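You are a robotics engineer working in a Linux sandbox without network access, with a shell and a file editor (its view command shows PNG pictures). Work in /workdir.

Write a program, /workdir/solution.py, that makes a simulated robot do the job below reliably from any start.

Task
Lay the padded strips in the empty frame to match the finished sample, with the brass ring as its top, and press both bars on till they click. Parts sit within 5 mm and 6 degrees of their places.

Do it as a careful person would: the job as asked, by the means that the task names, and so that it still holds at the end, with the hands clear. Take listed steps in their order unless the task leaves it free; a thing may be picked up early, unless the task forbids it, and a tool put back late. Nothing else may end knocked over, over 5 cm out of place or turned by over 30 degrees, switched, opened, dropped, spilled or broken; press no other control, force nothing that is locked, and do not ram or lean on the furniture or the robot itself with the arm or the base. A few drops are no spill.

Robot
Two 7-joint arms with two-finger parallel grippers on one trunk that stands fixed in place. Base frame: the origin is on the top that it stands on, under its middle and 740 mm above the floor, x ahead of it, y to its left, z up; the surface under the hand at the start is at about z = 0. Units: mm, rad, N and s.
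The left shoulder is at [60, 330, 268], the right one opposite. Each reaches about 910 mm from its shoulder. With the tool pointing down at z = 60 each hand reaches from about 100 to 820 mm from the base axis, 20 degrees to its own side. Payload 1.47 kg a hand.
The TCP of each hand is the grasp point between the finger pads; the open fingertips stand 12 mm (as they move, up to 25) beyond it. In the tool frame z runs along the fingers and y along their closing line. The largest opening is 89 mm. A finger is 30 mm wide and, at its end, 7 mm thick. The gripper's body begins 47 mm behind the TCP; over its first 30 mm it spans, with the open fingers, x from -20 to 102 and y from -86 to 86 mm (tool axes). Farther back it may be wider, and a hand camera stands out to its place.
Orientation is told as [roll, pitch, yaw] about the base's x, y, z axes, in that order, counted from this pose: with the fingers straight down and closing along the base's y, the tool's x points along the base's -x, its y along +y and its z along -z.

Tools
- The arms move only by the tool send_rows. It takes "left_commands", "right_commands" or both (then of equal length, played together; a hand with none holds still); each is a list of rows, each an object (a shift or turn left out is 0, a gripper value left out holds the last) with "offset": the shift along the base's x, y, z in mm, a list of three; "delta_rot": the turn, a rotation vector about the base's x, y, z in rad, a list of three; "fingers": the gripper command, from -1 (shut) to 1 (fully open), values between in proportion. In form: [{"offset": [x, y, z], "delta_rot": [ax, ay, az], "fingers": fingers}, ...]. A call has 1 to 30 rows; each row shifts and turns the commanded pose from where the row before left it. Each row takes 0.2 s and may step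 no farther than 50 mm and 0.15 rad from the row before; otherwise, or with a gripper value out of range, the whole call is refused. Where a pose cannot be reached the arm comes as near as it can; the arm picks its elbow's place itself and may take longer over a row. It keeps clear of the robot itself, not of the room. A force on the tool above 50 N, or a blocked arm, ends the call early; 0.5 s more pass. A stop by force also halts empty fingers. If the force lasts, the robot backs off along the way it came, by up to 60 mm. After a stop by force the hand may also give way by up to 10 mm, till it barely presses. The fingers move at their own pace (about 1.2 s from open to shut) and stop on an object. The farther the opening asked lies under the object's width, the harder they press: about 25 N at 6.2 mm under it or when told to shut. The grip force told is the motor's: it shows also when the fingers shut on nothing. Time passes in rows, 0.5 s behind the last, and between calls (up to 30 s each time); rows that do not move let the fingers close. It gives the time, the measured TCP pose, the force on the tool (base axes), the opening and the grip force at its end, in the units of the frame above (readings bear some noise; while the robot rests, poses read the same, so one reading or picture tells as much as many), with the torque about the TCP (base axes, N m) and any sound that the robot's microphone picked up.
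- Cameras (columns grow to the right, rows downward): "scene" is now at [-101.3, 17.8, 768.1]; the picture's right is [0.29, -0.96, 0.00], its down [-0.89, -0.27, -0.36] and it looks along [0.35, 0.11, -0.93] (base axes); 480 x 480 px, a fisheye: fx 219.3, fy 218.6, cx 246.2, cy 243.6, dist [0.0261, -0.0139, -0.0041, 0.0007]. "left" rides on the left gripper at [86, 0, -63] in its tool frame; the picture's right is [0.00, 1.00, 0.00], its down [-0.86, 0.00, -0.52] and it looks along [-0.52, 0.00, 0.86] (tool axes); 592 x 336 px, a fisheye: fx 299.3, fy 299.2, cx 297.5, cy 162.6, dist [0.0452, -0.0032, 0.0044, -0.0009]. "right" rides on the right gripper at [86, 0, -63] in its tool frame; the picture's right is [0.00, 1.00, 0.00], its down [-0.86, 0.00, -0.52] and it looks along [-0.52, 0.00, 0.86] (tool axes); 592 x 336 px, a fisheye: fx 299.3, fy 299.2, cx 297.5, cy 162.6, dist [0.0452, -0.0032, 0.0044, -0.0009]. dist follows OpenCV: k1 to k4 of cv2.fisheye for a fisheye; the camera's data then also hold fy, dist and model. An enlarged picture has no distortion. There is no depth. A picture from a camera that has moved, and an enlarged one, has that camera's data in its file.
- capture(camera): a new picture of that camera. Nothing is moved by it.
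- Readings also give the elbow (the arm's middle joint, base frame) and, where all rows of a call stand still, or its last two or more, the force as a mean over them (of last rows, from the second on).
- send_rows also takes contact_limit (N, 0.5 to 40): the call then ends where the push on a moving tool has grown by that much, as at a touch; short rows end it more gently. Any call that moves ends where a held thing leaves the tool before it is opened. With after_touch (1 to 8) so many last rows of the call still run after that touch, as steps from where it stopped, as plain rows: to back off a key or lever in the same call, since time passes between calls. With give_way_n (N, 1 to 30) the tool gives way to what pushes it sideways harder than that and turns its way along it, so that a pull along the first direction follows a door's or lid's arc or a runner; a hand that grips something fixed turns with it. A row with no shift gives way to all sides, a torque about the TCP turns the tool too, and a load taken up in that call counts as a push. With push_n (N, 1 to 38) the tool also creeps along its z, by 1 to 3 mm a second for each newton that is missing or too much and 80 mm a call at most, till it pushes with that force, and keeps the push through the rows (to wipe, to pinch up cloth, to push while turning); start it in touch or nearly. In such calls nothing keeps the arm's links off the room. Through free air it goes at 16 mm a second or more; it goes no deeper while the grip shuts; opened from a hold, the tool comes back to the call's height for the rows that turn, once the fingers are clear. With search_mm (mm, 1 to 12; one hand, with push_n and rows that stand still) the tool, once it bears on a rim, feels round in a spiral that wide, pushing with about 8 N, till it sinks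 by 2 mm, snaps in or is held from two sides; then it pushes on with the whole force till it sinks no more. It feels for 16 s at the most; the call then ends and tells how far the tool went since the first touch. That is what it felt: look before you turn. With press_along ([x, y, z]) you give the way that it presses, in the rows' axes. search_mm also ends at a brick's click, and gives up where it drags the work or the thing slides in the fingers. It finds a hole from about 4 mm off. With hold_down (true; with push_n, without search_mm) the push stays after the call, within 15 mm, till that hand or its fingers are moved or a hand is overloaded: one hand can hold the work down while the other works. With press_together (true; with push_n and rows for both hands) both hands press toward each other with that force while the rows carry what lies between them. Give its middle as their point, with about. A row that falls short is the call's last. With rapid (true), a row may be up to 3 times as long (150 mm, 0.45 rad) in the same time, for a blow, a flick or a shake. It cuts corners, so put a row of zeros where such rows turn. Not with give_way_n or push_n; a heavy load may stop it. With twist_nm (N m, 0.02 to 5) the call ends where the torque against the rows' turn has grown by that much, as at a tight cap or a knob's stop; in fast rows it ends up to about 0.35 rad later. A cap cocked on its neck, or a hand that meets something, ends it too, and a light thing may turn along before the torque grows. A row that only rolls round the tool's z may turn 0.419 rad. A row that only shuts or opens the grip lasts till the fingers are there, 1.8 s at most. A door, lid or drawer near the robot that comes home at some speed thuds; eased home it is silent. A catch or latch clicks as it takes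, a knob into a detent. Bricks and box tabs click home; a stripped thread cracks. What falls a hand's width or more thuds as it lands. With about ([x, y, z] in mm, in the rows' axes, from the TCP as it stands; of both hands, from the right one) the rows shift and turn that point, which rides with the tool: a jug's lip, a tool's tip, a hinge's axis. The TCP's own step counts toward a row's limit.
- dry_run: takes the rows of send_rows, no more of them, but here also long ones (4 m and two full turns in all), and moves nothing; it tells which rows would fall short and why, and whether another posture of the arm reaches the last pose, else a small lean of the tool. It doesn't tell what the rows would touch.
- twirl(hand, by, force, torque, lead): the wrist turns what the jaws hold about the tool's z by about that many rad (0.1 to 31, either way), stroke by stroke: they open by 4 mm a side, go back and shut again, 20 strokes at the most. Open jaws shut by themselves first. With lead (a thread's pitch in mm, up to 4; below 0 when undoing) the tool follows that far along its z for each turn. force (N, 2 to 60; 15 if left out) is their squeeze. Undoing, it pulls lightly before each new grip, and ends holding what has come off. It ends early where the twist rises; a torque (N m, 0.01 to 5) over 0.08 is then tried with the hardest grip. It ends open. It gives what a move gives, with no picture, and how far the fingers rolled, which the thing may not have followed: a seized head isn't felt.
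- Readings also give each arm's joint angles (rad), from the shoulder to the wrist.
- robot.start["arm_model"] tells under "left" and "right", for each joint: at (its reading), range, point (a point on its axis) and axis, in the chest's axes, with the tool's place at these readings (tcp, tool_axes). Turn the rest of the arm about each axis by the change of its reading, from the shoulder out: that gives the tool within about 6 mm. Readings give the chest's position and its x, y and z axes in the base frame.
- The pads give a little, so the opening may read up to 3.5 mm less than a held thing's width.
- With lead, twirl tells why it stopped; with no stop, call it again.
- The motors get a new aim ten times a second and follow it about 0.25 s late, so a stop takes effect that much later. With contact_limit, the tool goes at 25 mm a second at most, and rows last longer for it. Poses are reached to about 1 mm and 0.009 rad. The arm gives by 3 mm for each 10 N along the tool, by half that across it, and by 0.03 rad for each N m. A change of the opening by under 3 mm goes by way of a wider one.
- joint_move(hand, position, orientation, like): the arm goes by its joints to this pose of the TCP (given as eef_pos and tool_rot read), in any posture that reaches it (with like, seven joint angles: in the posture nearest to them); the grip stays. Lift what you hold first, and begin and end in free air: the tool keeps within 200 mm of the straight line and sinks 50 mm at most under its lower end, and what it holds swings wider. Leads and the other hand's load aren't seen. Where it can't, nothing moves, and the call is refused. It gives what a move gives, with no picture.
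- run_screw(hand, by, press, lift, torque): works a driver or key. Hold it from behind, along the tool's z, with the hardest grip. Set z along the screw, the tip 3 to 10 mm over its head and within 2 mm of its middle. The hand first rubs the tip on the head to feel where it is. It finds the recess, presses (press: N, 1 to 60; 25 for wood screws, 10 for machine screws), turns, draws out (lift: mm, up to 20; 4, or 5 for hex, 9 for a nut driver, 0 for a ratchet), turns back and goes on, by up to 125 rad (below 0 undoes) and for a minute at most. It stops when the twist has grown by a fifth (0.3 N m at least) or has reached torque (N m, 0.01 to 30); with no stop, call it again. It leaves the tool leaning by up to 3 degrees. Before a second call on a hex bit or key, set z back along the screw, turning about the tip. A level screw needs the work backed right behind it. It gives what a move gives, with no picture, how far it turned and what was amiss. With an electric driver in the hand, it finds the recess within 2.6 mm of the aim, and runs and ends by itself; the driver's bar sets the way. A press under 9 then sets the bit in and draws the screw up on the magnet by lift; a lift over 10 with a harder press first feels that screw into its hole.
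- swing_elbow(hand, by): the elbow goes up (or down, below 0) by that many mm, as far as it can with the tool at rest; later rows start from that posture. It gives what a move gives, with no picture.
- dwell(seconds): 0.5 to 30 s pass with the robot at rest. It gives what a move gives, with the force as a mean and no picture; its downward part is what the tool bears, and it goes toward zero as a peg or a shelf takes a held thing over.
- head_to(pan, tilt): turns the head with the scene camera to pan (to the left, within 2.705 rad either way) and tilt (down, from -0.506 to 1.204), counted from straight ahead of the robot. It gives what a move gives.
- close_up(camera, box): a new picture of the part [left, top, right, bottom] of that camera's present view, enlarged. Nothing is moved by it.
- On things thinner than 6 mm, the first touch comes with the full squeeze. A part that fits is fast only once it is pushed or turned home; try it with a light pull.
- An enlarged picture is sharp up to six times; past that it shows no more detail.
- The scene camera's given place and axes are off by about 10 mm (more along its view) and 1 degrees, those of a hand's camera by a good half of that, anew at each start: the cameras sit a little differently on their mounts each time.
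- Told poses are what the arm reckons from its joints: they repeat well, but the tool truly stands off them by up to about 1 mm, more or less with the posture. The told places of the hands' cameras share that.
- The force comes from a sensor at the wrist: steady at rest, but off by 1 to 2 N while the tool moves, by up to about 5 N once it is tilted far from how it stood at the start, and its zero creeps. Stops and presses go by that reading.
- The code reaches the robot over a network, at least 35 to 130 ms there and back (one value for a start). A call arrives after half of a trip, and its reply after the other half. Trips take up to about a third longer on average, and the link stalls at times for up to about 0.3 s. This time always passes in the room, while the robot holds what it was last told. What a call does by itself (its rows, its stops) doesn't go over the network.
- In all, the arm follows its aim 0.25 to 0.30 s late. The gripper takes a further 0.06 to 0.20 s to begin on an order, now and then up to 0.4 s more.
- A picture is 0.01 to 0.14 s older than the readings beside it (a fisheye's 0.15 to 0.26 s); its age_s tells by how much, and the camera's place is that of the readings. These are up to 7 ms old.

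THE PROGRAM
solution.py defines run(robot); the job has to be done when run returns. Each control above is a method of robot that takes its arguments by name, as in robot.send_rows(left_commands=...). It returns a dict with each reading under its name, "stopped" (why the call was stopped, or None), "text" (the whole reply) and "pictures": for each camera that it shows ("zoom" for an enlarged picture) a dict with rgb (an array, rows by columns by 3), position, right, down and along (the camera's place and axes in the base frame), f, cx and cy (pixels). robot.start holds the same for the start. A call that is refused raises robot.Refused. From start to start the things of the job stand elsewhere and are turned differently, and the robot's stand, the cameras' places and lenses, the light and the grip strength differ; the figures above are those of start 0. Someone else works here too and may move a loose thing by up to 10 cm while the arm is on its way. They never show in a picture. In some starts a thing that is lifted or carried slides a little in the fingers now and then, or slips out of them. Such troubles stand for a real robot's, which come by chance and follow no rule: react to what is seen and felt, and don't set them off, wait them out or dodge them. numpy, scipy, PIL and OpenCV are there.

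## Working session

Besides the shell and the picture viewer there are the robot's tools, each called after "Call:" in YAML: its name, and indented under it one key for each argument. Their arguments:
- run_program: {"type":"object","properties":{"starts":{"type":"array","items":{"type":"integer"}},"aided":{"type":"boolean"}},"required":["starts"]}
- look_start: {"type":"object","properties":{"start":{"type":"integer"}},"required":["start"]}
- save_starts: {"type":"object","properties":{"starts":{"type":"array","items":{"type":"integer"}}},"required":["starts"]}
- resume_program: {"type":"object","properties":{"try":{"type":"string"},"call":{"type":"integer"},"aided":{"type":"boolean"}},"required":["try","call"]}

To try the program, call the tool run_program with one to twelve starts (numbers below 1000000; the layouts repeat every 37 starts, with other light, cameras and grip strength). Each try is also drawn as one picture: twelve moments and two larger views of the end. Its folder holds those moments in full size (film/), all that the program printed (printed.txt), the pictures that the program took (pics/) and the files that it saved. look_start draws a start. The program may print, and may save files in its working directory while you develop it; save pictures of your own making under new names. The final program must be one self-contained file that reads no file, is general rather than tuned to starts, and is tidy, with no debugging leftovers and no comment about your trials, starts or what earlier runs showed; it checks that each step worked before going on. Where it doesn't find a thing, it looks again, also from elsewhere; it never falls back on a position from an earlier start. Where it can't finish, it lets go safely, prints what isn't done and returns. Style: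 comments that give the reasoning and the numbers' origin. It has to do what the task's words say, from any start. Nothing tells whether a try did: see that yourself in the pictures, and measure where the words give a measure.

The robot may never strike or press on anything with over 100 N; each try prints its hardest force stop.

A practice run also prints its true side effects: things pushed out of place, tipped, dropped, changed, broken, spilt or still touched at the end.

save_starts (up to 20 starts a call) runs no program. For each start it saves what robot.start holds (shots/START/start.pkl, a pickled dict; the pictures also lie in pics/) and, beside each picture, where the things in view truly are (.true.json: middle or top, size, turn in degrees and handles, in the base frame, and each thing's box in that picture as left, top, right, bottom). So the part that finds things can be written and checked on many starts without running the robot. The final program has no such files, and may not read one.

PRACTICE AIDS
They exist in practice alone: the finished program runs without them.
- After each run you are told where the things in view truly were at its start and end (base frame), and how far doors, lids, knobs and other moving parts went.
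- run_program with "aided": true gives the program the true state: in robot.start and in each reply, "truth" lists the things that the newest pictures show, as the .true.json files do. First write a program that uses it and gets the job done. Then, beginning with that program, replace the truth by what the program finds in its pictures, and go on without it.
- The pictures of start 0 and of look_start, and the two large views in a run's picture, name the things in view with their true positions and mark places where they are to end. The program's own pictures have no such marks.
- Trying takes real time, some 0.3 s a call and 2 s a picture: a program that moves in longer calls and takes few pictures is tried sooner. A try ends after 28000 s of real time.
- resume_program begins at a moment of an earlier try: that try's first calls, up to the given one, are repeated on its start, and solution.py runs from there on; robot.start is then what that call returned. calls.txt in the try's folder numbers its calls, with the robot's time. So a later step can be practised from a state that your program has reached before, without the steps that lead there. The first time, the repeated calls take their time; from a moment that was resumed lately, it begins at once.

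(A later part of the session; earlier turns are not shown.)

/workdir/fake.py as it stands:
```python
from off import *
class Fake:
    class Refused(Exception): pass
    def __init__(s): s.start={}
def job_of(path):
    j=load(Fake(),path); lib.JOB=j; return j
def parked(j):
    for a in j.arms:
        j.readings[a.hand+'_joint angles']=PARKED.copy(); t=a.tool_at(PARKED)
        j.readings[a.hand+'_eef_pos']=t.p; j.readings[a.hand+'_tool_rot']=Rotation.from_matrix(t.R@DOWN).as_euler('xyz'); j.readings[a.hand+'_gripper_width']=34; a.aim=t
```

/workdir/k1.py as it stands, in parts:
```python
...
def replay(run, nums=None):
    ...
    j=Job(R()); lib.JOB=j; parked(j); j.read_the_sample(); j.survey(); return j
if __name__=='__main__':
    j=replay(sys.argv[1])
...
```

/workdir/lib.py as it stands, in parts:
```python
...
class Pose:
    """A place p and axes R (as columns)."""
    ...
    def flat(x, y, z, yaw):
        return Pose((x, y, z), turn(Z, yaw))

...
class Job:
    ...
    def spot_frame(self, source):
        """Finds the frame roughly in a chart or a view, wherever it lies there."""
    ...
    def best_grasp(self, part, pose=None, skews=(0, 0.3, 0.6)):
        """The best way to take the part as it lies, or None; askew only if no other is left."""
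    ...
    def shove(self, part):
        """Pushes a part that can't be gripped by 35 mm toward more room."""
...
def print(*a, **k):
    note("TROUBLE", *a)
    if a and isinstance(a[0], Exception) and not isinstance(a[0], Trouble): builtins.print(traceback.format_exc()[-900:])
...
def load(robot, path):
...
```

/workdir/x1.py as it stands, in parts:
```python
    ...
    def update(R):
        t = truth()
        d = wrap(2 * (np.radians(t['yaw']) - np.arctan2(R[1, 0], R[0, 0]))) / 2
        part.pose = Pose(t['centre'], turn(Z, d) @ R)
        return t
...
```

```bash
cd /workdir && cat sheet.py; ls runs/049_start261/pics/*.png | xargs -n1 basename | tr '\n' ' '; sed -n 225,330p runs/049_start261/calls.txt | cut -c1-60 | paste - - - ; python3 - <<'EOF'
import json,glob
for f in sorted(glob.glob('runs/049_start261/pics/*_left.json')+glob.glob('runs/049_start261/pics/*_right.json')):
    n=int(f.split('/')[-1][:3])
    if 215<n<330:
        d=json.load(open(f)); print(f.split('/')[-1],[round(v) for v in d['position']])
EOF
```

```text
import sys,glob,os,cv2,numpy as np
run=sys.argv[1]; a,b=int(sys.argv[2]),int(sys.argv[3]); cols=int(sys.argv[4]) if len(sys.argv)>4 else 3
ims=[]
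for f in sorted(glob.glob(f'runs/{run}/pics/*.png'),key=lambda f:int(os.path.basename(f).split('_')[0])):
    n=int(os.path.basename(f).split('_')[0])
    if a<=n<=b:
        im=cv2.imread(f)
        if im.shape[:2]!=(336,592):
            s=min(336/im.shape[0],592/im.shape[1]); im=cv2.resize(im,None,fx=s,fy=s,interpolation=cv2.INTER_AREA)
            im=np.pad(im,((0,336-im.shape[0]),(0,592-im.shape[1]),(0,0)))
        cv2.putText(im,os.path.basename(f)[:-4],(5,20),0,0.7,(0,255,255),2); ims.append(im)
ims+=[ims[0]*0]*(-len(ims)%cols)
cv2.imwrite('v/a.png',np.vstack([np.hstack(ims[i:i+cols]) for i in range(0,len(ims),cols)]))
print(len(ims))
000_left.png 000_right.png 000_scene.png 006_scene.png 007_zoom.png 008_zoom.png 009_zoom.png 010_zoom.png 015_left.png 018_left.png 022_left.png 025_left.png 029_left.png 043_right.png 046_right.png 050_right.png 053_right.png 057_right.png 067_zoom.png 068_zoom.png 069_zoom.png 070_zoom.png 071_zoom.png 072_zoom.png 077_right.png 082_right.png 091_right.png 094_right.png 111_right.png 116_right.png 124_right.png 127_right.png 143_right.png 149_right.png 158_right.png 171_right.png 175_right.png 183_right.png 199_right.png 203_right.png 212_right.png 219_left.png 235_right.png 241_left.png 252_left.png 257_left.png 269_left.png 275_right.png 280_right.png 283_right.png 287_right.png 294_left.png 300_right.png 307_left.png 310_left.png 313_left.png 320_right.png 326_left.png 333_right.png 339_left.png 342_left.png 346_left.png 352_right.png 358_left.png 362_left.png 368_right.png 371_right.png 378_left.png 381_left.png 385_left.png 391_right.png 398_left.png 404_right.png 411_left.png 417_right.png 423_left.png 427_left.png 433_left.png 437_left.png 440_left.png 443_left.png 446_left.png 449_left.png 456_right.png 459_right.png 465_left.png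 469_left.png 473_left.png 225 332.5 s joint_move	226 335.5 s send_rows	227 337.4 s send_rows
228 338.6 s send_rows	229 340.0 s send_rows	230 342.3 s joint_move
231 343.5 s joint_move	232 344.6 s dwell	233 344.6 s capture
234 346.9 s joint_move	235 348.9 s joint_move	236 351.8 s joint_move
237 353.6 s joint_move	238 354.7 s dwell	239 354.8 s capture
240 358.3 s joint_move	241 360.1 s joint_move	242 361.2 s dwell
243 361.3 s capture	244 363.6 s joint_move	245 364.6 s dwell
246 364.7 s capture	247 366.6 s joint_move	248 367.6 s joint_move
249 368.7 s dwell	250 368.8 s capture	251 372.9 s joint_move
252 374.9 s joint_move	253 377.6 s joint_move	254 379.7 s joint_move
255 380.8 s dwell	256 380.9 s capture	257 384.0 s joint_move
258 385.9 s joint_move	259 387.9 s joint_move	260 389.3 s joint_move
261 390.4 s dwell	262 390.4 s capture	263 395.3 s joint_move
264 398.0 s joint_move	265 400.2 s joint_move	266 401.6 s joint_move
267 402.7 s dwell	268 402.8 s capture	269 405.8 s joint_move
270 406.9 s dwell	271 406.9 s capture	272 412.2 s joint_move
273 413.3 s dwell	274 413.4 s capture	275 415.7 s joint_move
276 417.9 s joint_move	277 420.0 s joint_move	278 422.1 s joint_move
279 423.1 s dwell	280 423.2 s capture	281 428.4 s joint_move
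282 430.3 s joint_move	283 433.1 s joint_move	284 435.8 s joint_move
285 436.9 s dwell	286 436.9 s capture	287 440.0 s joint_move
288 441.9 s joint_move	289 444.7 s joint_move	290 446.1 s joint_move
291 447.3 s dwell	292 447.3 s capture	293 451.1 s joint_move
294 453.8 s joint_move	295 456.9 s joint_move	296 459.9 s joint_move
297 461.0 s dwell	298 461.1 s capture	299 464.1 s joint_move
300 465.2 s dwell	301 465.3 s capture	302 469.2 s joint_move
303 470.3 s dwell	304 470.3 s capture	305 472.6 s joint_move
306 474.6 s joint_move	307 477.5 s joint_move	308 479.1 s joint_move
309 480.1 s dwell	310 480.2 s capture	311 484.4 s joint_move
312 487.1 s joint_move	313 489.3 s joint_move	314 490.9 s joint_move
315 492.0 s dwell	316 492.0 s capture	317 495.1 s joint_move
318 496.1 s dwell	319 496.2 s capture	320 500.2 s joint_move
321 502.9 s joint_move	322 505.7 s joint_move	323 507.3 s joint_move
324 508.4 s dwell	325 508.5 s capture	326 510.7 s joint_move
327 511.8 s dwell	328 511.8 s capture	329 516.5 s joint_move
330 519.3 s joint_move		
219_left.json [626, -140, 313]
235_right.json [490, 66, 312]
241_left.json [643, -99, 313]
252_left.json [643, 225, 313]
257_left.json [554, -14, 313]
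269_left.json [564, 183, 313]
275_right.json [641, -148, 313]
280_right.json [521, -54, 313]
283_right.json [600, -71, 232]
287_right.json [568, -111, 313]
294_left.json [582, 143, 313]
300_right.json [663, -105, 312]
307_left.json [651, 143, 178]
310_left.json [615, 225, 312]
313_left.json [509, 118, 313]
320_right.json [606, -69, 232]
326_left.json [560, 99, 234]
```

```bash
cd /workdir && python3 sheet.py 049_start261 199 269 3 && cp v/a.png v/b.png && python3 sheet.py 049_start261 6 10 3; sed -n 180,226p runs/049_start261/calls.txt | cut -c1-60 | paste - - - 
```

```text
9
6
180 246.3 s joint_move	181 247.4 s dwell	182 247.4 s capture
183 250.3 s joint_move	184 253.0 s joint_move	185 255.2 s joint_move
186 257.2 s joint_move	187 258.3 s dwell	188 258.4 s capture
189 261.4 s send_rows	190 264.1 s joint_move	191 266.3 s joint_move
192 270.1 s send_rows	193 271.3 s send_rows	194 272.4 s send_rows
195 274.6 s send_rows	196 277.4 s joint_move	197 278.9 s joint_move
198 281.3 s joint_move	199 284.2 s joint_move	200 286.3 s joint_move
201 287.4 s dwell	202 287.4 s capture	203 289.7 s joint_move
204 291.8 s joint_move	205 294.0 s joint_move	206 295.3 s joint_move
207 296.4 s dwell	208 296.4 s capture	209 299.8 s send_rows
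210 302.3 s joint_move	211 303.9 s joint_move	212 306.9 s send_rows
213 309.6 s send_rows	214 310.7 s send_rows	215 312.1 s send_rows
216 314.3 s joint_move	217 315.3 s dwell	218 315.4 s capture
219 319.4 s joint_move	220 322.2 s joint_move	221 323.3 s dwell
222 323.4 s capture	223 326.6 s send_rows	224 329.6 s joint_move
225 332.5 s joint_move	226 335.5 s send_rows	
```

View /workdir/v/b.png

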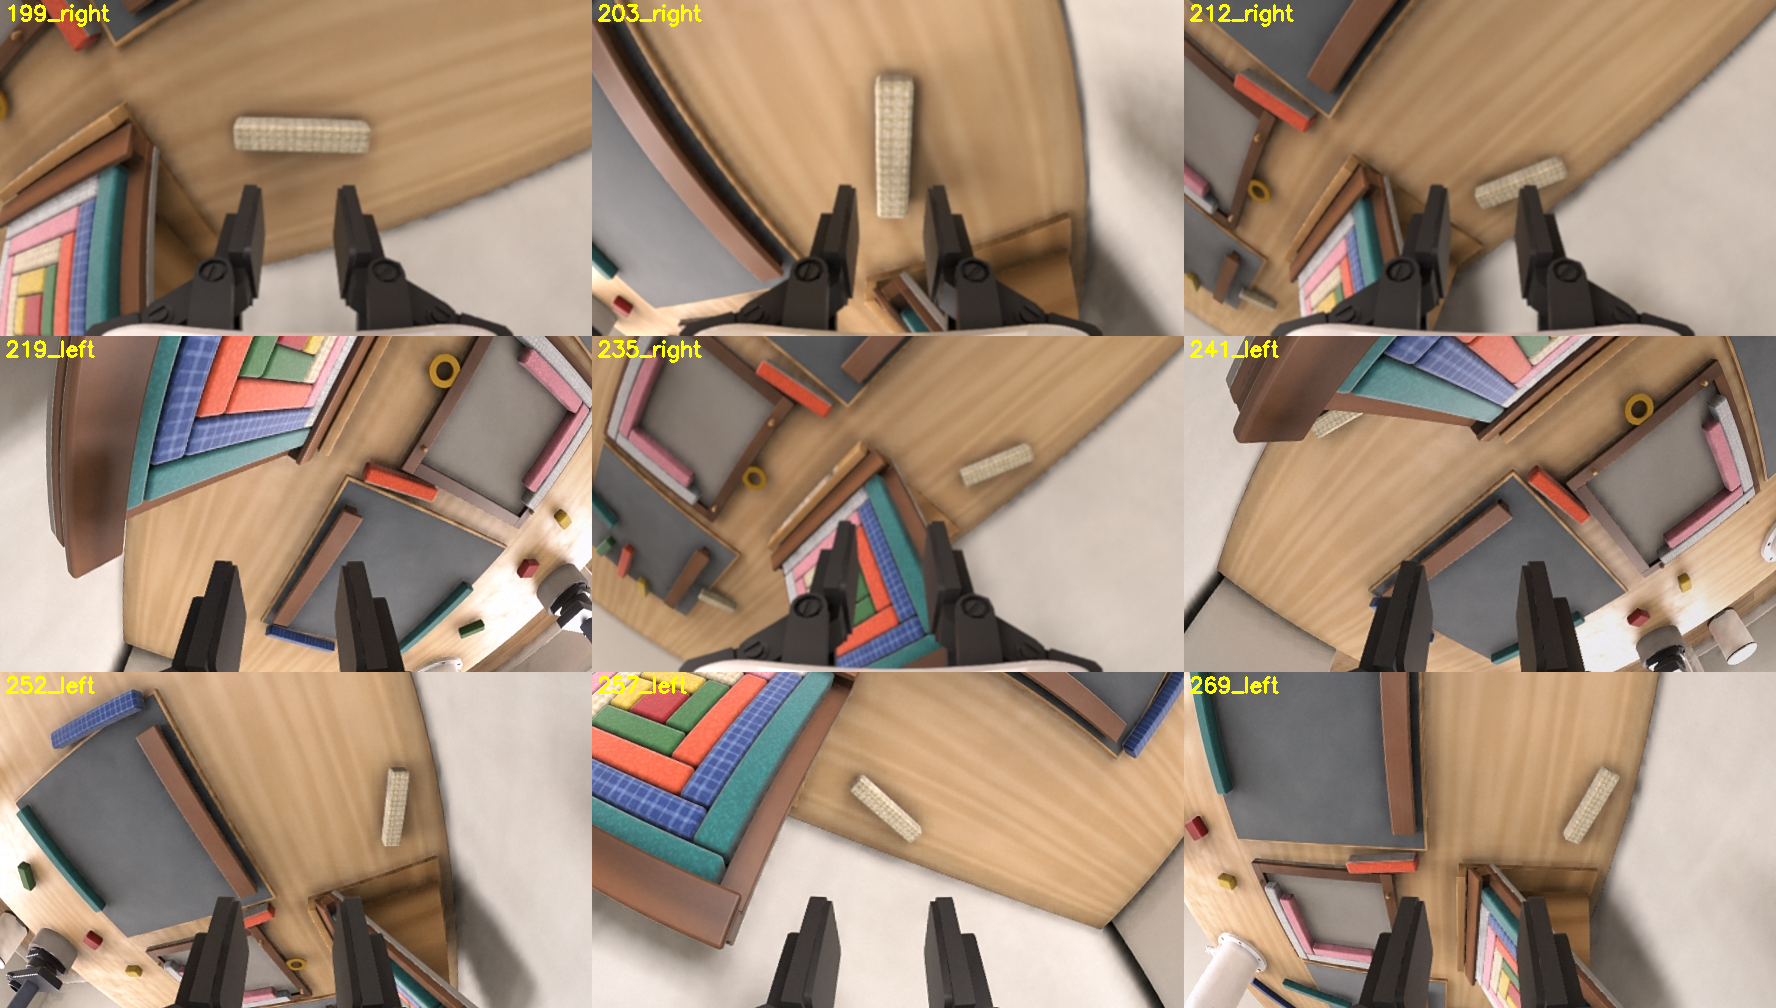

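View /workdir/v/a.png

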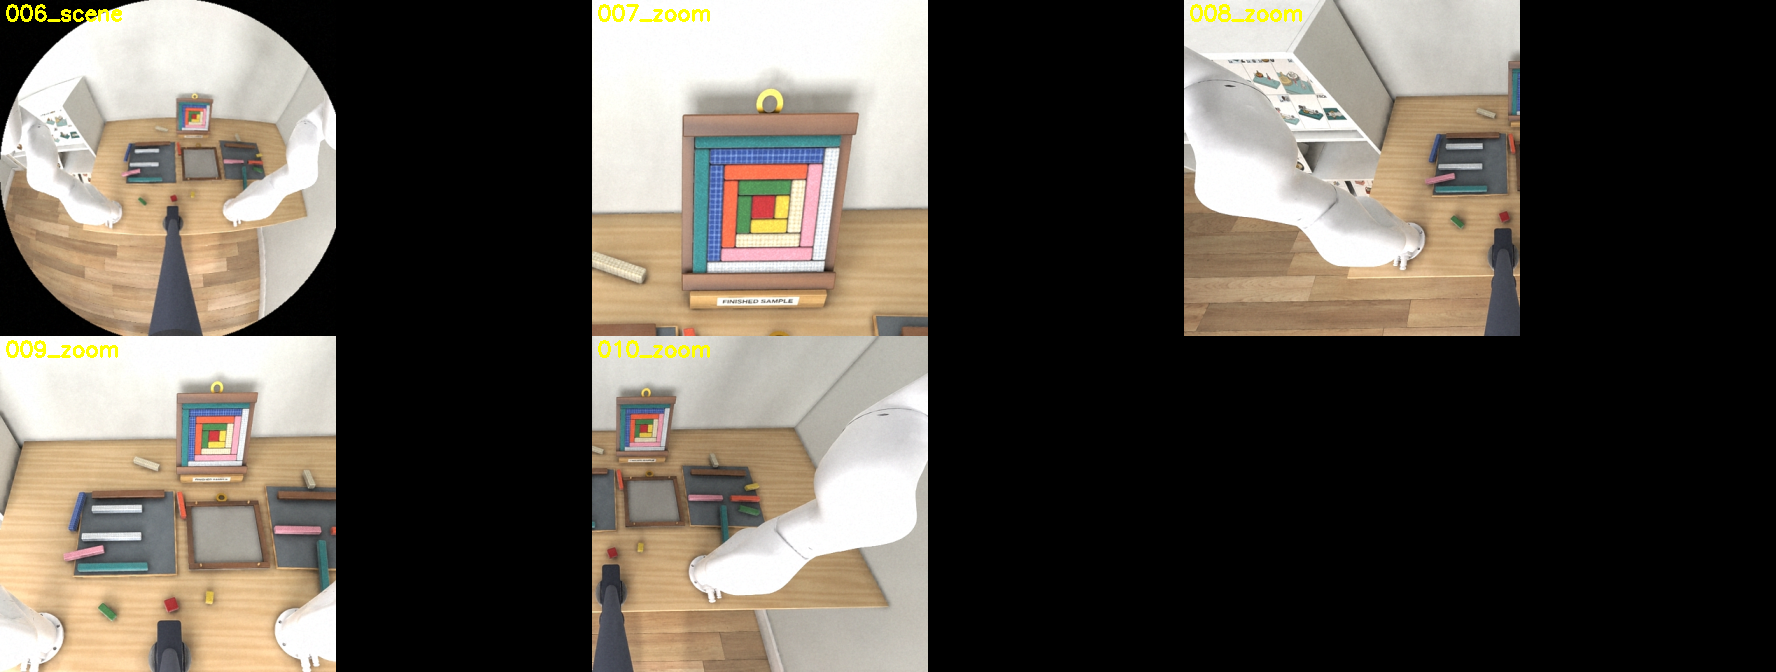

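```bash
cd /workdir && cat > k5.py <<'EOF'
from k1 import *
j=replay('049_start261')
j.spot_frame(j.chart)
j.furniture_=j.furniture
class Stop(Exception): pass
def try_push(j,part):
    got={}
    def grip(o): raise Stop
    for a in j.arms: a.grip=grip
    old=lib.note
    lib.note=lambda *a,**k: got.update(a=a,k=k)
    p=part.pose
    try: j.shove(part)
    except Stop: pass
    except Trouble as e: got=None
    lib.note=old; part.pose=p; j.pushed_from.clear()
    return got
if __name__=='__main__':
  part=j.parts[4]
  for y in (45,150,300,-330,-500):
    for yaw in (90,70,45,0,-45):
        row=[]
        for d in (2,10,20,30,45,60):
            a=np.radians(yaw)
            ext=abs(np.cos(a))*46+abs(np.sin(a))*10
            x=716-d-ext
            part.pose=j.table[0]@Pose.flat(x,y,9,a); part.failed=[]
            g=j.best_grasp(part)
            if g: row.append('G')
            else:
                r=try_push(j,part); row.append('-' if r is None else 'p%+d'%round(r['k']['way'][0]/10))
        print(y,yaw,row,flush=True)
EOF
time OMP_NUM_THREADS=1 python3 k5.py
```

```text
45 90 ['-', '-', 'p+0', 'p+0', 'G', 'G']
45 70 ['p+4', 'p-4', 'p-4', 'G', 'G', 'G']
45 45 ['G', 'G', 'G', 'G', 'G', 'G']
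45 0 ['G', 'G', 'G', 'G', 'G', 'G']
45 -45 ['G', 'G', 'G', 'G', 'G', 'G']
150 90 ['-', '-', 'p+0', 'p+0', 'G', 'G']
150 70 ['G', 'G', 'G', 'G', 'G', 'G']
150 45 ['G', 'G', 'G', 'G', 'G', 'G']
150 0 ['G', 'G', 'G', 'G', 'G', 'G']
150 -45 ['G', 'G', 'G', 'G', 'G', 'G']
300 90 ['-', '-', 'p+0', 'p+0', 'G', 'G']
300 70 ['G', 'G', 'G', 'G', 'G', 'G']
300 45 ['G', 'G', 'G', 'G', 'G', 'G']
300 0 ['G', 'G', 'G', 'G', 'G', 'G']
300 -45 ['G', 'G', 'G', 'G', 'G', 'G']
-330 90 ['-', '-', 'p+0', 'p+0', 'G', 'G']
-330 70 ['G', 'G', 'G', 'G', 'G', 'G']
-330 45 ['G', 'G', 'G', 'G', 'G', 'G']
-330 0 ['G', 'G', 'G', 'G', 'G', 'G']
-330 -45 ['p-3', 'p-3', 'G', 'G', 'G', 'G']
-500 90 ['-', '-', 'p+0', 'p+0', 'G', 'G']
-500 70 ['G', 'G', 'G', 'G', 'G', 'G']
-500 45 ['G', 'G', 'G', 'G', 'G', 'G']
-500 0 ['G', 'G', 'G', 'G', 'G', 'G']
-500 -45 ['G', 'G', 'G', 'G', 'G', 'G']
real	0m33.112s
user	0m31.332s
sys	0m1.775s
```

```bash
cd /workdir && sed -n 1,237p src/a_base.py | sed -n 1,110p; sed -n 296,455p src/e_job.py
```

```text
"""Lays a log-cabin patchwork of padded strips in a frame and presses its two bars on.

Units are mm, rad, N and s; places are in the robot's base frame unless a name says otherwise.

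The frame has about a millimetre of play, while the arm stops up to a millimetre off its aim.
So no strip is aimed straight into its slot: each is held by its top edge, lowered a little
off its place, slid against what already lies there, and only then let go.
"""
import copy
import itertools
from dataclasses import dataclass, replace

import cv2
import numpy as np
from scipy.ndimage import gaussian_filter
from scipy.optimize import linear_sum_assignment, minimize
from scipy.sparse.csgraph import dijkstra
from scipy.spatial.transform import Rotation
from scipy.stats import theilslopes

X, Y, Z = np.eye(3)
HANDS = ("left", "right")

# The tool's axes with the fingers straight down and no turn, as the task defines them.
DOWN = np.diag([-1.0, 1.0, -1.0])


class Trouble(Exception):
    """A step didn't work; the caller looks again and tries another way."""


class Refusal(Trouble):
    """A move wasn't begun: the robot refused the call, or there is no free way."""


# A picture that shows next to nothing can also leave a fit without anything to go by.
FAILURES = (Trouble, ValueError, IndexError, cv2.error)


# ---------------------------------------------------------------------------- geometry

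def turn(axis, angle):
    """The rotation matrix about a unit axis."""
    return cv2.Rodrigues(np.asarray(axis, float) * angle)[0]


def rotvec(R):
    return Rotation.from_matrix(R).as_rotvec()


def unit(v):
    return v / np.linalg.norm(v, axis=-1, keepdims=True)


def axes_of(along, up):
    """The axes whose x and z are these."""
    return np.array([along, np.cross(up, along), up]).T


def wrap(angle):
    return (angle + np.pi) % (2 * np.pi) - np.pi


class Pose:
    """A place p and axes R (as columns)."""

    def __init__(self, p=(0, 0, 0), R=None):
        self.p = np.array(p, float)
        self.R = np.eye(3) if R is None else np.array(R, float)

    @staticmethod
    def flat(x, y, z, yaw):
        return Pose((x, y, z), turn(Z, yaw))

    def __matmul__(self, other):
        return Pose(self(other.p), self.R @ other.R)

    def __call__(self, points):
        return np.asarray(points, float) @ self.R.T + self.p

    def inv(self):
        return Pose(-self.R.T @ self.p, self.R.T)

    def shifted(self, by):
        return Pose(self.p + by, self.R)

    def nudged(self, six):
        """Shifted along and turned about its own axes."""
        return self @ Pose(six[:3], turn(six[3:], 1.0))

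    @property
    def yaw(self):
        return np.arctan2(self.R[1, 0], self.R[0, 0])

    def level(self):
        """At the same place with z straight up; x runs as before or, if it stood up, as y did."""
        along = self.R[:, int(abs(self.R[2, 0]) > 0.7)]
        return Pose.flat(*self.p, np.arctan2(along[1], along[0]))


def box_points(low, high, count=2):
    """A grid through a box; with count 2, its corners."""
    return np.array(list(itertools.product(*np.linspace(low, high, count).T)))


# Directions all round, which stand for a ball's surface.
BALL = unit(box_points((-1, -1, -1), (1, 1, 1), 4))
# The same for the eighth of a ball that rounds a corner.
ROUNDING = unit(np.vstack([np.eye(3), [(1, 1, 1)], *itertools.permutations((0.87, 0.5, 0))]))

        part.doubts += 1
        raise Trouble(f"{part} is nowhere to be seen")

    def view_for(self, part, arm):
        """A hand's view without the sample and the laid strips that could be taken for the part."""
        view = arm.look()
        # The margin round the sample could itself hide a part that lies close beside it.
        self.block_sample(view, 18 - 9 * min(part.doubts, 2))
        for other in self.parts:
            if other.done and kind(other) == kind(part):
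                view.block_box(self.frame @ other.slot, -other.half - 2, other.half + 2)
        return view

    def look_at(self, part, margin=20.0, opposite=None):
        """A view of the part and that much round it: if it can be had, close, aslant and broadside.

        Broadside, a long strip fits into the picture and shows which of its sides is cloth.
        Each view is taken from a new place, as glare or a shadow may have spoilt the last.
        """
        level, half = part.footprint()
        points = level(box_points(-(half + margin) * (1, 1, 0), (half + margin) * (1, 1, 0), 5))
        # How high the tool stands; how far the camera is behind and beside the part, by its height.
        z, slant, side, yaw = np.array(list(itertools.product(
            (115, 170, 250), (0.5, 0.25, 0.7), (0, 0.45, -0.45), np.arange(16) * np.pi / 8))).T
        height = z - CAMERA[2] - HIGH
        places = np.stack([CAMERA[0] - slant * height, side * height, z], 1)
        poses = [Pose.flat(*level.p[:2], 0, level.yaw + a) @ Pose(p, DOWN)
                 for a, p in zip(yaw, places)]
        eyes = np.array([pose(CAMERA) for pose in poses])
        across = level.inv()(eyes)[:, 1] / height
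        if opposite is None:
            across = np.abs(across)
        else:
            across *= -np.sign(level.inv()(opposite.pose.p)[1])
        liking = (25 * np.mean([in_sight(pose, points) for pose in poses], 1) - z / 60
                  + 10 * np.minimum(across, 0.45) - 3 * np.abs(slant - 0.5) - 2 * np.abs(side))
        for eye in part.eyes:
            liking -= 3 * np.exp(-((eyes - eye) ** 2).sum(1) / 70 ** 2)
        grasp, ways = self.best_grasp(part), []
        for arm in self.arms:
            q, gaps = arm.feasible(poses, arm.opening)
            effort = np.abs(q - arm.q).max(1) / 2 + 3 * (grasp is not None and grasp.arm is not arm)
            ways += sorted((effort[i] - liking[i], arm.hand, i, arm)
                           for i in np.flatnonzero(gaps > 10))[:3]
        for *_, i, arm in sorted(ways):
            part.eyes.append(eyes[i])
            note("look", arm.hand, z=z[i], slant=slant[i], side=side[i], across=across[i])
            try:
                arm.travel(poses[i])
            except Refusal:
                continue
            return self.view_for(part, arm)
        raise self.mirage(part, f"no hand can look at {part}")

    def place_of(self, part):
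        return self.frame @ part.slot if part.done else part.pose

    def in_frame(self, point):
        return np.abs(self.frame.inv()(point)[:2]).max() < OUTER + 10

    def guesses(self, part, view):
        """Level poses and lengths to start from: the last known, and the view's patches."""
        around, eye = part.pose.p[:2], view.pose.p
        yield part.pose.level(), part.size[0]
        chart = Chart([view], around - 240, around + 240)
        blobs = self.blobs(chart, kind(part))
        if part.fell and kind(part) == "white":
            blobs += chart.blobs("bright", chart.within(self.frame, np.array([OUTER, OUTER])))
        for blob in blobs:
            short, fell_in = part.size[0] - blob.length, self.in_frame(blob.pose.p)
            if short > -60 and (short < 45 or blob.cut or fell_in):
                # Its middle is half-way up a tray's step, or it fell on the strips in the frame.
                for z in (13, 33)[:1 + fell_in]:
                    place = eye + (blob.pose.p - eye) * (eye[2] - z - 3) / (eye[2] - Chart.HEIGHT)
                    yield Pose(place - 3 * Z, blob.pose.R), blob.length

    def locate(self, part, view):
        """Finds the part in a hand's view near where it was last seen, telling it by its length."""
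        fits = [fit_patch([view], part, pose, length) for pose, length in self.guesses(part, view)]
        note("locate", part, *[(fmt(f.pose), fmt(f.length), fmt(f.score), min(f.ends)) for f in fits])
        # Parts bear out 0.7 of their area or more.
        fits = [fit for fit in fits if fit.score > max(0.4, 0.6 - 0.07 * part.doubts)
                and not near_any(fit.pose.p, part.mirages)]
        # One view doesn't tell the height, which leaves the length open by up to 10 mm.
        suiting = [fit for fit in fits if abs(fit.length - part.size[0]) < 12 + 4 * part.doubts]
        if suiting:
            part.pose = max(suiting, key=lambda fit: (
                fit.score + 0.15 * min(fit.ends) - abs(fit.length - part.size[0]) / 50
                - np.linalg.norm(fit.pose.p - part.pose.p) / 500
                - 0.2 * near_any(fit.pose.p, part.doubted))).pose
            return True
        for fit in fits:
            if near_any(fit.pose.p, [part.pose.p]) and min(fit.ends) > 0:
                self.exchange(part, fit)
        return False

    def exchange(self, part, fit):
        """Where what was taken for the part is another strip of its colour, they swap places."""
        for other in self.left_over():
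            if (other is not part and kind(other) == kind(part)
                    and abs(other.size[0] - fit.length) < 8):
                if other.pose and near_any(other.pose.p, part.mirages) and part.doubts < 3:
                    # They can't both be the other one; a shadow may have cut the first short.
                    part.mirages = [p for p in part.mirages if not near_any(p, [other.pose.p])]
                    part.doubts += 1
                part.mirages.append(fit.pose.p)
                elsewhere = other.pose and not near_any(other.pose.p, part.mirages)
                part.pose = other.pose if elsewhere else None
                other.pose, other.mirages = fit.pose, []
                raise Trouble(f"what was taken for {part} is {other}")

    def find(self, part):
        """Looks ever more widely until a hand's view shows the part; gives that view."""
        if part.pose is None:
            self.resurvey()
        if part.pose is None:
            self.search(part)
        # Someone may have moved it by up to 100 mm.
        for margin in (20, 100):
            view = self.look_at(part, margin)
            if self.locate(part, view):
                return view
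        raise self.mirage(part, f"{part} isn't where it seemed to be")

    @staticmethod
    def mirage(part, why):
        """Gives up the part's place, so that it is next looked for elsewhere."""
        part.mirages.append(part.pose.p)
        part.pose = None
        return Trouble(why)

    def measure(self, part):
        """Finds just how the part lies, and tells whether both its ends were seen."""
        views = [self.find(part)]
        grasp, guess = self.best_grasp(part), part.pose.level()
        # The view from just over the grasp is the most exact; after doubts others are tried too.
        if grasp and part.doubts % 3 < 2:
            self.approach(grasp, part)
            views.append(self.view_for(part, grasp.arm))
        else:
            views.append(self.look_at(part, opposite=views[0]))
        grounds = (0, FLOOR, RAIL, TOP) if self.in_frame(part.pose.p) else (0, TRAY)
        while True:
            patch = fit_patch(views, part, guess, part.size[0])
            fit = fit_lying(views, part, patch.pose, grounds)
            note("fit", part, fit.pose, q=patch.score, L=patch.length, o=fit.score, e=patch.ends, truth=true_of(part, fit.pose))
            dump("fit", views, part, guess)
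            if min(patch.score, fit.score + 0.2) < max(0.4, 0.6 - 0.05 * part.doubts):
                part.doubts += 1
                part.doubted.append(part.pose.p)
                raise Trouble(f"the views of {part} don't agree")
            part.pose, misfit = fit.pose, abs(patch.length - part.size[0])
            plain = upright(fit.pose) and not (part.is_bar and part.fell)
            if len(views) > 2 or (plain and min(patch.ends) > 0 and misfit < 6):
                break
            # A look from the other side shows a hidden end, and which side is the backing.
            views.append(self.look_at(part, opposite=views[0]))
        if misfit > 9:
            self.exchange(part, patch)
        if misfit > 9 + 3 * part.doubts:
```

```bash
cd /workdir && cat build.sh final.sh r1.py; cat src/z_debug.py | head -90; sed -n 110,237p src/a_base.py; grep -n "class Part" -A75 src/*.py | cut -d- -f3- | head -5
```

```text
#!/bin/sh
cat src/[a-y]_*.py src/z_debug.py > lib.py
cat lib.py "$1" > solution.py
#!/bin/sh
cat src/[a-y]_*.py | grep -v '^\s*\(note\|dump\|peek\|save\)(' > ${1:-solution.py}
python3 -m py_compile ${1:-solution.py}


def run(robot):
    global JOB
    job = JOB = Job(Spy(robot))
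    job.work()
    job.leave()
    note("END", *job.left_over(), real=time.time() - T0)
    builtins.print('\n' * 3000)

import time, pickle, os
T0 = time.time()
JOB = None
def fmt(v):
    if isinstance(v, Pose):
        R = v.R @ DOWN if v.R[2, 2] < -0.3 else v.R
        return "<%s|%s>" % (" ".join("%.1f" % x for x in v.p), " ".join("%.3f" % x for x in Rotation.from_matrix(R).as_euler("xyz")))
    if isinstance(v, np.ndarray): return "[%s]" % " ".join("%.4g" % round(x, 3 if np.abs(v).max() < 0.2 else 1) for x in v.ravel())
    if isinstance(v, (float, np.floating)): return "%.2f" % v
    return str(v)
import builtins, traceback
def print(*a, **k):
    note("TROUBLE", *a)
    if a and isinstance(a[0], Exception) and not isinstance(a[0], Trouble): builtins.print(traceback.format_exc()[-900:])
def note(*a, **k):
    builtins.print("%4.0f" % (JOB.readings["time"] if JOB else 0), "#%d" % CALLS[0], *map(fmt, a), *("%s=%s" % (n, fmt(v)) for n, v in k.items()), flush=True)
CALLS = [0]
class Spy:
    def __init__(s, robot): s._r = robot; s.start = robot.start; s.Refused = robot.Refused
    def __getattr__(s, name):
        f = getattr(s._r, name)
        def g(**k):
            CALLS[0] += 1
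            r = f(**k)
            if name in ('capture', 'close_up'):
                TRUTH['n'] = TRUTH.get('n', 2) + 1
                if 'truth' in r: TRUTH['t'] = r['truth']
            extra = [l for l in r['text'].split('\n') if not (l.startswith(('left_', 'right_', 'chest', 'head', 'time')) or 'joints allow' in l or l.startswith('stops so far'))]
            extra = [e for e in extra if 'changed by as much' not in e]
            if name in ('send_rows', 'joint_move') and extra: note('   ', name, [e[:18] if 'changed by as much' in e else e[:150] for e in extra])
            return r
        return g
def save(job, name):
    r = job.robot; job.robot = None
    for a in job.arms: a.robot = None
    ch = job.chart; v = ch.views; ch.views = []; like = ch.like; ch.like = {'wood': like['wood']}
    pts = ch.points; ch.points = pts.astype(np.float32)
    def plain(o):
        if isinstance(o, Pose): return ('Pose', o.p, o.R)
        if isinstance(o, (list, tuple)): return type(o)(plain(x) for x in o)
        return o
    st = dict(frame=plain(job.frame), sample=plain(job.sample), lay=job.lay, furniture=plain(job.furniture), scene_mount=job.scene_mount,
              parts=[(p.colour, p.size, plain(p.slot), plain(p.pose), p.done) for p in job.parts],
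              arms=[(a.mount, a.tip_error, plain(a.aim)) for a in job.arms], call=CALLS[0],
              start={k: v for k, v in r.start.items() if k != 'pictures'}, wood=(like['wood'] * 255).astype(np.uint8), tray=(like['tray'] * 255).astype(np.uint8), seen=ch.seen)
    pickle.dump(st, open(name + '.pkl', 'wb'))
    ch.views = v; ch.like = like; ch.points = pts
    job.robot = r
    for a in job.arms: a.robot = r
def load(robot, path):
    st = pickle.load(open(path, 'rb'))
    def rich(o):
        if isinstance(o, tuple) and len(o) == 3 and isinstance(o[0], str): return Pose(o[1], o[2])
        if isinstance(o, (list, tuple)): return type(o)(rich(x) for x in o)
        return o
    now = robot.start; robot.start = {**st['start'], **{k: v for k, v in now.items() if k != 'arm_model'}}
    job = Job(robot); job.frame = rich(st['frame']); job.sample = rich(st['sample']); job.lay = st['lay']; job.furniture[:] = rich(st['furniture']); job.scene_mount = st['scene_mount']
    W = job.furniture; job.table = (W[0][0], (-5, W[1][2][1], -1e3), (W[0][1][0], W[2][1][1], 1e3))
    for c, size, slot, pose, done in st['parts']:
        p = Part(c, BAR if c == 'brown' else size, rich(slot)); p.pose = rich(pose); p.done = done; job.parts.append(p)
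        if p.is_bar: p.slot = Pose((0, np.sign(p.slot.p[1]) * PEG_ACROSS, RAIL + BAR[2] / 2))
    for a, (m, t, aim) in zip(job.arms, st['arms']): a.mount, a.tip_error, a.aim = m, t, rich(aim)
    ch = Chart.__new__(Chart); xs, ys = np.arange(-40, 820, 2.5), np.arange(-1020, 1020, 2.5)
    ch.points = np.stack([*np.meshgrid(xs, ys, indexing='ij'), np.full((len(xs), len(ys)), 16.)], -1); ch.like = {k: st.get(k, 0 * st['wood']) / np.float32(255) for k in ('wood', 'tray')}; ch.seen = st['seen']; ch.views = []
    job.ready = True; job.chart = ch; CALLS[0] = st['call']
    return job
TRUTH = {}
def true_of(part, pose):
    T = [t for t in TRUTH.get('t', []) if abs(t['size'][0] - part.size[0]) < 3 or part.is_bar]
    if not T: return None
    t = min(T, key=lambda t: np.linalg.norm(t['centre'] - pose.p))
    return "%s,%s,%s" % (t['centre'], t['yaw'], t['tilt'])
ND = [0]
def dump(kind, views, part, guess, **k):
    ND[0] += 1
    pickle.dump(dict(kind=kind, views=[(v.call, v.pose.p, v.pose.R, np.packbits(v.clear > 0)) for v in views], colour=part and part.colour, size=part and part.size, guess=(guess.p, guess.R),
                     truth=TRUTH.get('t'), **{n: (v.p, v.R) if isinstance(v, Pose) else v for n, v in k.items()}), open('d%03d_%s.pkl' % (CALLS[0], kind), 'wb'))
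_vi = View.__init__
def _init(s, picture, *a):
    _vi(s, picture, *a); s.call = TRUTH.get('n')
View.__init__ = _init

def peek(arm, part):
    if 'truth' in arm.robot.start:
        arm.robot.capture(camera=arm.hand)
        note('peek', arm.pose, arm.opening, arm.force, true_of(part, arm.pose))


def box_distance(points, low, high):
    """Signed distance of points from a box that lies along their axes."""
    d = np.maximum(np.subtract(low, points), np.subtract(points, high))
    return np.linalg.norm(np.maximum(d, 0), axis=-1) + np.minimum(d.max(-1), 0)


def skin(low, high, radius, count=900):
    """Points all over a rounded box, their normals, and the area that each stands for."""
    size, points, areas = high - low, [], []
    # They are crowded on and toward the ends, as only those tell the place along the box.
    shares, crowding = (4, 1, 1) / size, 0.6 * (size[0] > 60)
    for axis, side in itertools.product(range(3), (0, 1)):
        k = np.arange(int(count * shares[axis] / shares.sum() / 2))
        # Steps of the golden ratio spread any number of points evenly.
        p = np.insert(np.stack([(k + 0.5) / len(k), (k * 0.618034 + 0.3) % 1], 1), axis, side, 1)
        t, pull = np.pi * (2 * p[:, 0] - 1), crowding * (axis > 0)
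        p[:, 0] += pull * np.sin(t) / (2 * np.pi)
        points.append(low + p * size)
        areas.append(size.prod() / size[axis] / len(k) * (1 + pull * np.cos(t)))
    points = np.vstack(points)
    core = np.clip(points, low + radius, high - radius)
    normals = unit(points - core)
    areas = np.concatenate(areas) * radius ** 2 / ((points - core) ** 2).sum(1)
    return [a.astype(np.float32) for a in (core + radius * normals, normals, areas)]


def solve(residuals, x, spread, rounds=3, noise=0.5):
    """Gauss-Newton from x that heeds little what lies far out (Cauchy weights).

    Each unknown is believed to lie within its spread of zero. Errors along an edge go
    together, so all the points count only as much as 40 independent ones would.
    """
    x, spread = np.array(x, float), np.asarray(spread, float)
    for _ in range(rounds):
        r = residuals(x)
        J = np.stack([(residuals(x + step) - r) / 1e-3 for step in np.diag(spread * 1e-3)], 1)
        scale = max(noise, np.median(np.abs(r))) * 2
        w = 40 / len(r) / noise ** 2 / (1 + (r / scale) ** 2)
        x -= spread * np.linalg.solve(J.T * w @ J + np.eye(len(x)), J.T * w @ r + x / spread)
    return x


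# ---------------------------------------------------------------------------- the parts

# Sizes measured on the parts; heights count from the table.
WIDE, HIGH, SQUARE = 20.0, 18.0, 32.0   # a strip's width and height; the middle patch's side
PLATE, INSET = 1.5, 2.0                 # its backing's thickness, and how far that stands back
FLOOR, RAIL, TRAY = 6.0, 14.0, 8.0      # the frame's felt, the top of its rails, a tray's top
INNER, OUTER = 96.5, 112.2              # half the frame's width inside and outside its rails
RING = 126.0                            # from the frame's middle to the ring's
PEG_ALONG, PEG_ACROSS = 82.0, 104.5     # the four pegs, on the ring's rail and the one opposite
PEG = 8.0                               # how far they stand up from the rails
BAR = (225.0, 26.0, 18.0)               # a bar's length, its cap's width, its height
STEM, CAP = 14.4, 6.0                   # the width of a bar's stem and its cap's thickness
EASEL, LEAN = 126.0, 0.49               # how high the sample's middle is; how far it leans back
CLUTTER = 36.0                          # nothing loose on the table stands higher


class Part:
    """A strip or a bar. Its own x runs along it, its z toward its padded face or cap."""

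    def __init__(self, colour, size, slot):
        self.colour, self.size, self.slot = colour, np.array(size, float), slot
        self.half = self.size / 2
        self.is_bar, self.is_square = colour == "brown", bool(size[0] == size[1])
        self.pose = None       # where it was last seen
        self.done = self.clicked = False
        self.mirages = []      # places where a closer look showed something else or nothing
        self.eyes = []         # where the hands' cameras have looked at it from
        self.searched = 1.0    # for each place, the chance that a search there has missed it
        self.failed = []       # grasps that the arm didn't get into
        self.doubted = []      # places where its views disagreed or the fingers found nothing
        self.put = []          # where it has been put down; if that is needed again, not there
        self.misfits = 0       # how often it didn't go into its place
        self.pushes = 0        # how often it was found lying almost in its place
        self.doubts = 0        # how often a look at it wasn't believed; each makes the next milder
        self.misgrips = 0      # how often in a row the fingers found another width than they should
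        self.fell = False      # it may lie any way up
        self.felt = None       # the width that a grip found instead of the one expected
        self.facing = np.zeros(2)   # where its face should look, if it was tipped onto its side
        # Each is a rounded body on a plain foot: the cap on the stem, the pad on the backing.
        x, y, z = self.half
        if self.is_bar:
            self.waist, radius, foot = z - CAP, 1.5, (x - 1, STEM / 2)
        else:
            self.waist, radius, foot = PLATE - z, 3.0, (x - INSET, y - INSET)
        self.foot = box_points((-foot[0], -foot[1], -z), (*foot, self.waist))
        core = box_points((radius - x, radius - y, self.waist + radius), self.half - radius)
        signs = box_points((-1, -1, -1), (1, 1, 1))
        self.body = (core[:, None] + radius * signs[:, None] * ROUNDING).reshape(-1, 3)
        # The turns about its length in which it can rest; a bar's side leans on cap and stem.
        side = np.pi / 2 - self.is_bar * np.arctan2(y - foot[1], 2 * z - CAP + radius / 2)
        self.rolls = [turn(X, angle) for angle in (0, side, -side, np.pi)]
        self.skin = skin(Z * PLATE * (not self.is_bar) - self.half, self.half, radius)

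    def __str__(self):
        return "a bar" if self.is_bar else f"the {self.colour} piece of {self.size[0]:.0f} mm"

    def below(self, R):
        """How far its lowest point lies under its middle when its axes are R."""
        return -(np.vstack([self.body, self.foot]) @ R[2]).min()

    def resting(self, x, y, R, ground):
        """Its pose with the axes R when it rests on the ground."""
        return Pose((x, y, ground + self.below(R)), R)

    def width(self, R):
        """What the fingers span: its sides or, if those are up and down, its face and backing."""
        if np.abs(R[2]).argmax() < 2:
            return self.size[2]
        return STEM if self.is_bar and R[2, 2] < 0 else self.size[1]

    def footprint(self):
        """A level pose where it lies, and half its extent along those axes."""
        level = self.pose.level()
        return level, np.abs(level.R.T @ self.pose.R) @ self.half


def kind(part):
    """White and cream pass into each other with the light; their lengths tell them apart."""
    return "white" if part.colour == "cream" else part.colour


def upright(pose):
    return pose.R[2, 2] > 0.75

src/a_base.py:170:class Part:
    """A strip or a bar. Its own x runs along it, its z toward its padded face or cap."""

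    def __init__(self, colour, size, slot):
        self.colour, self.size, self.slot = colour, np.array(size, float), slot
```

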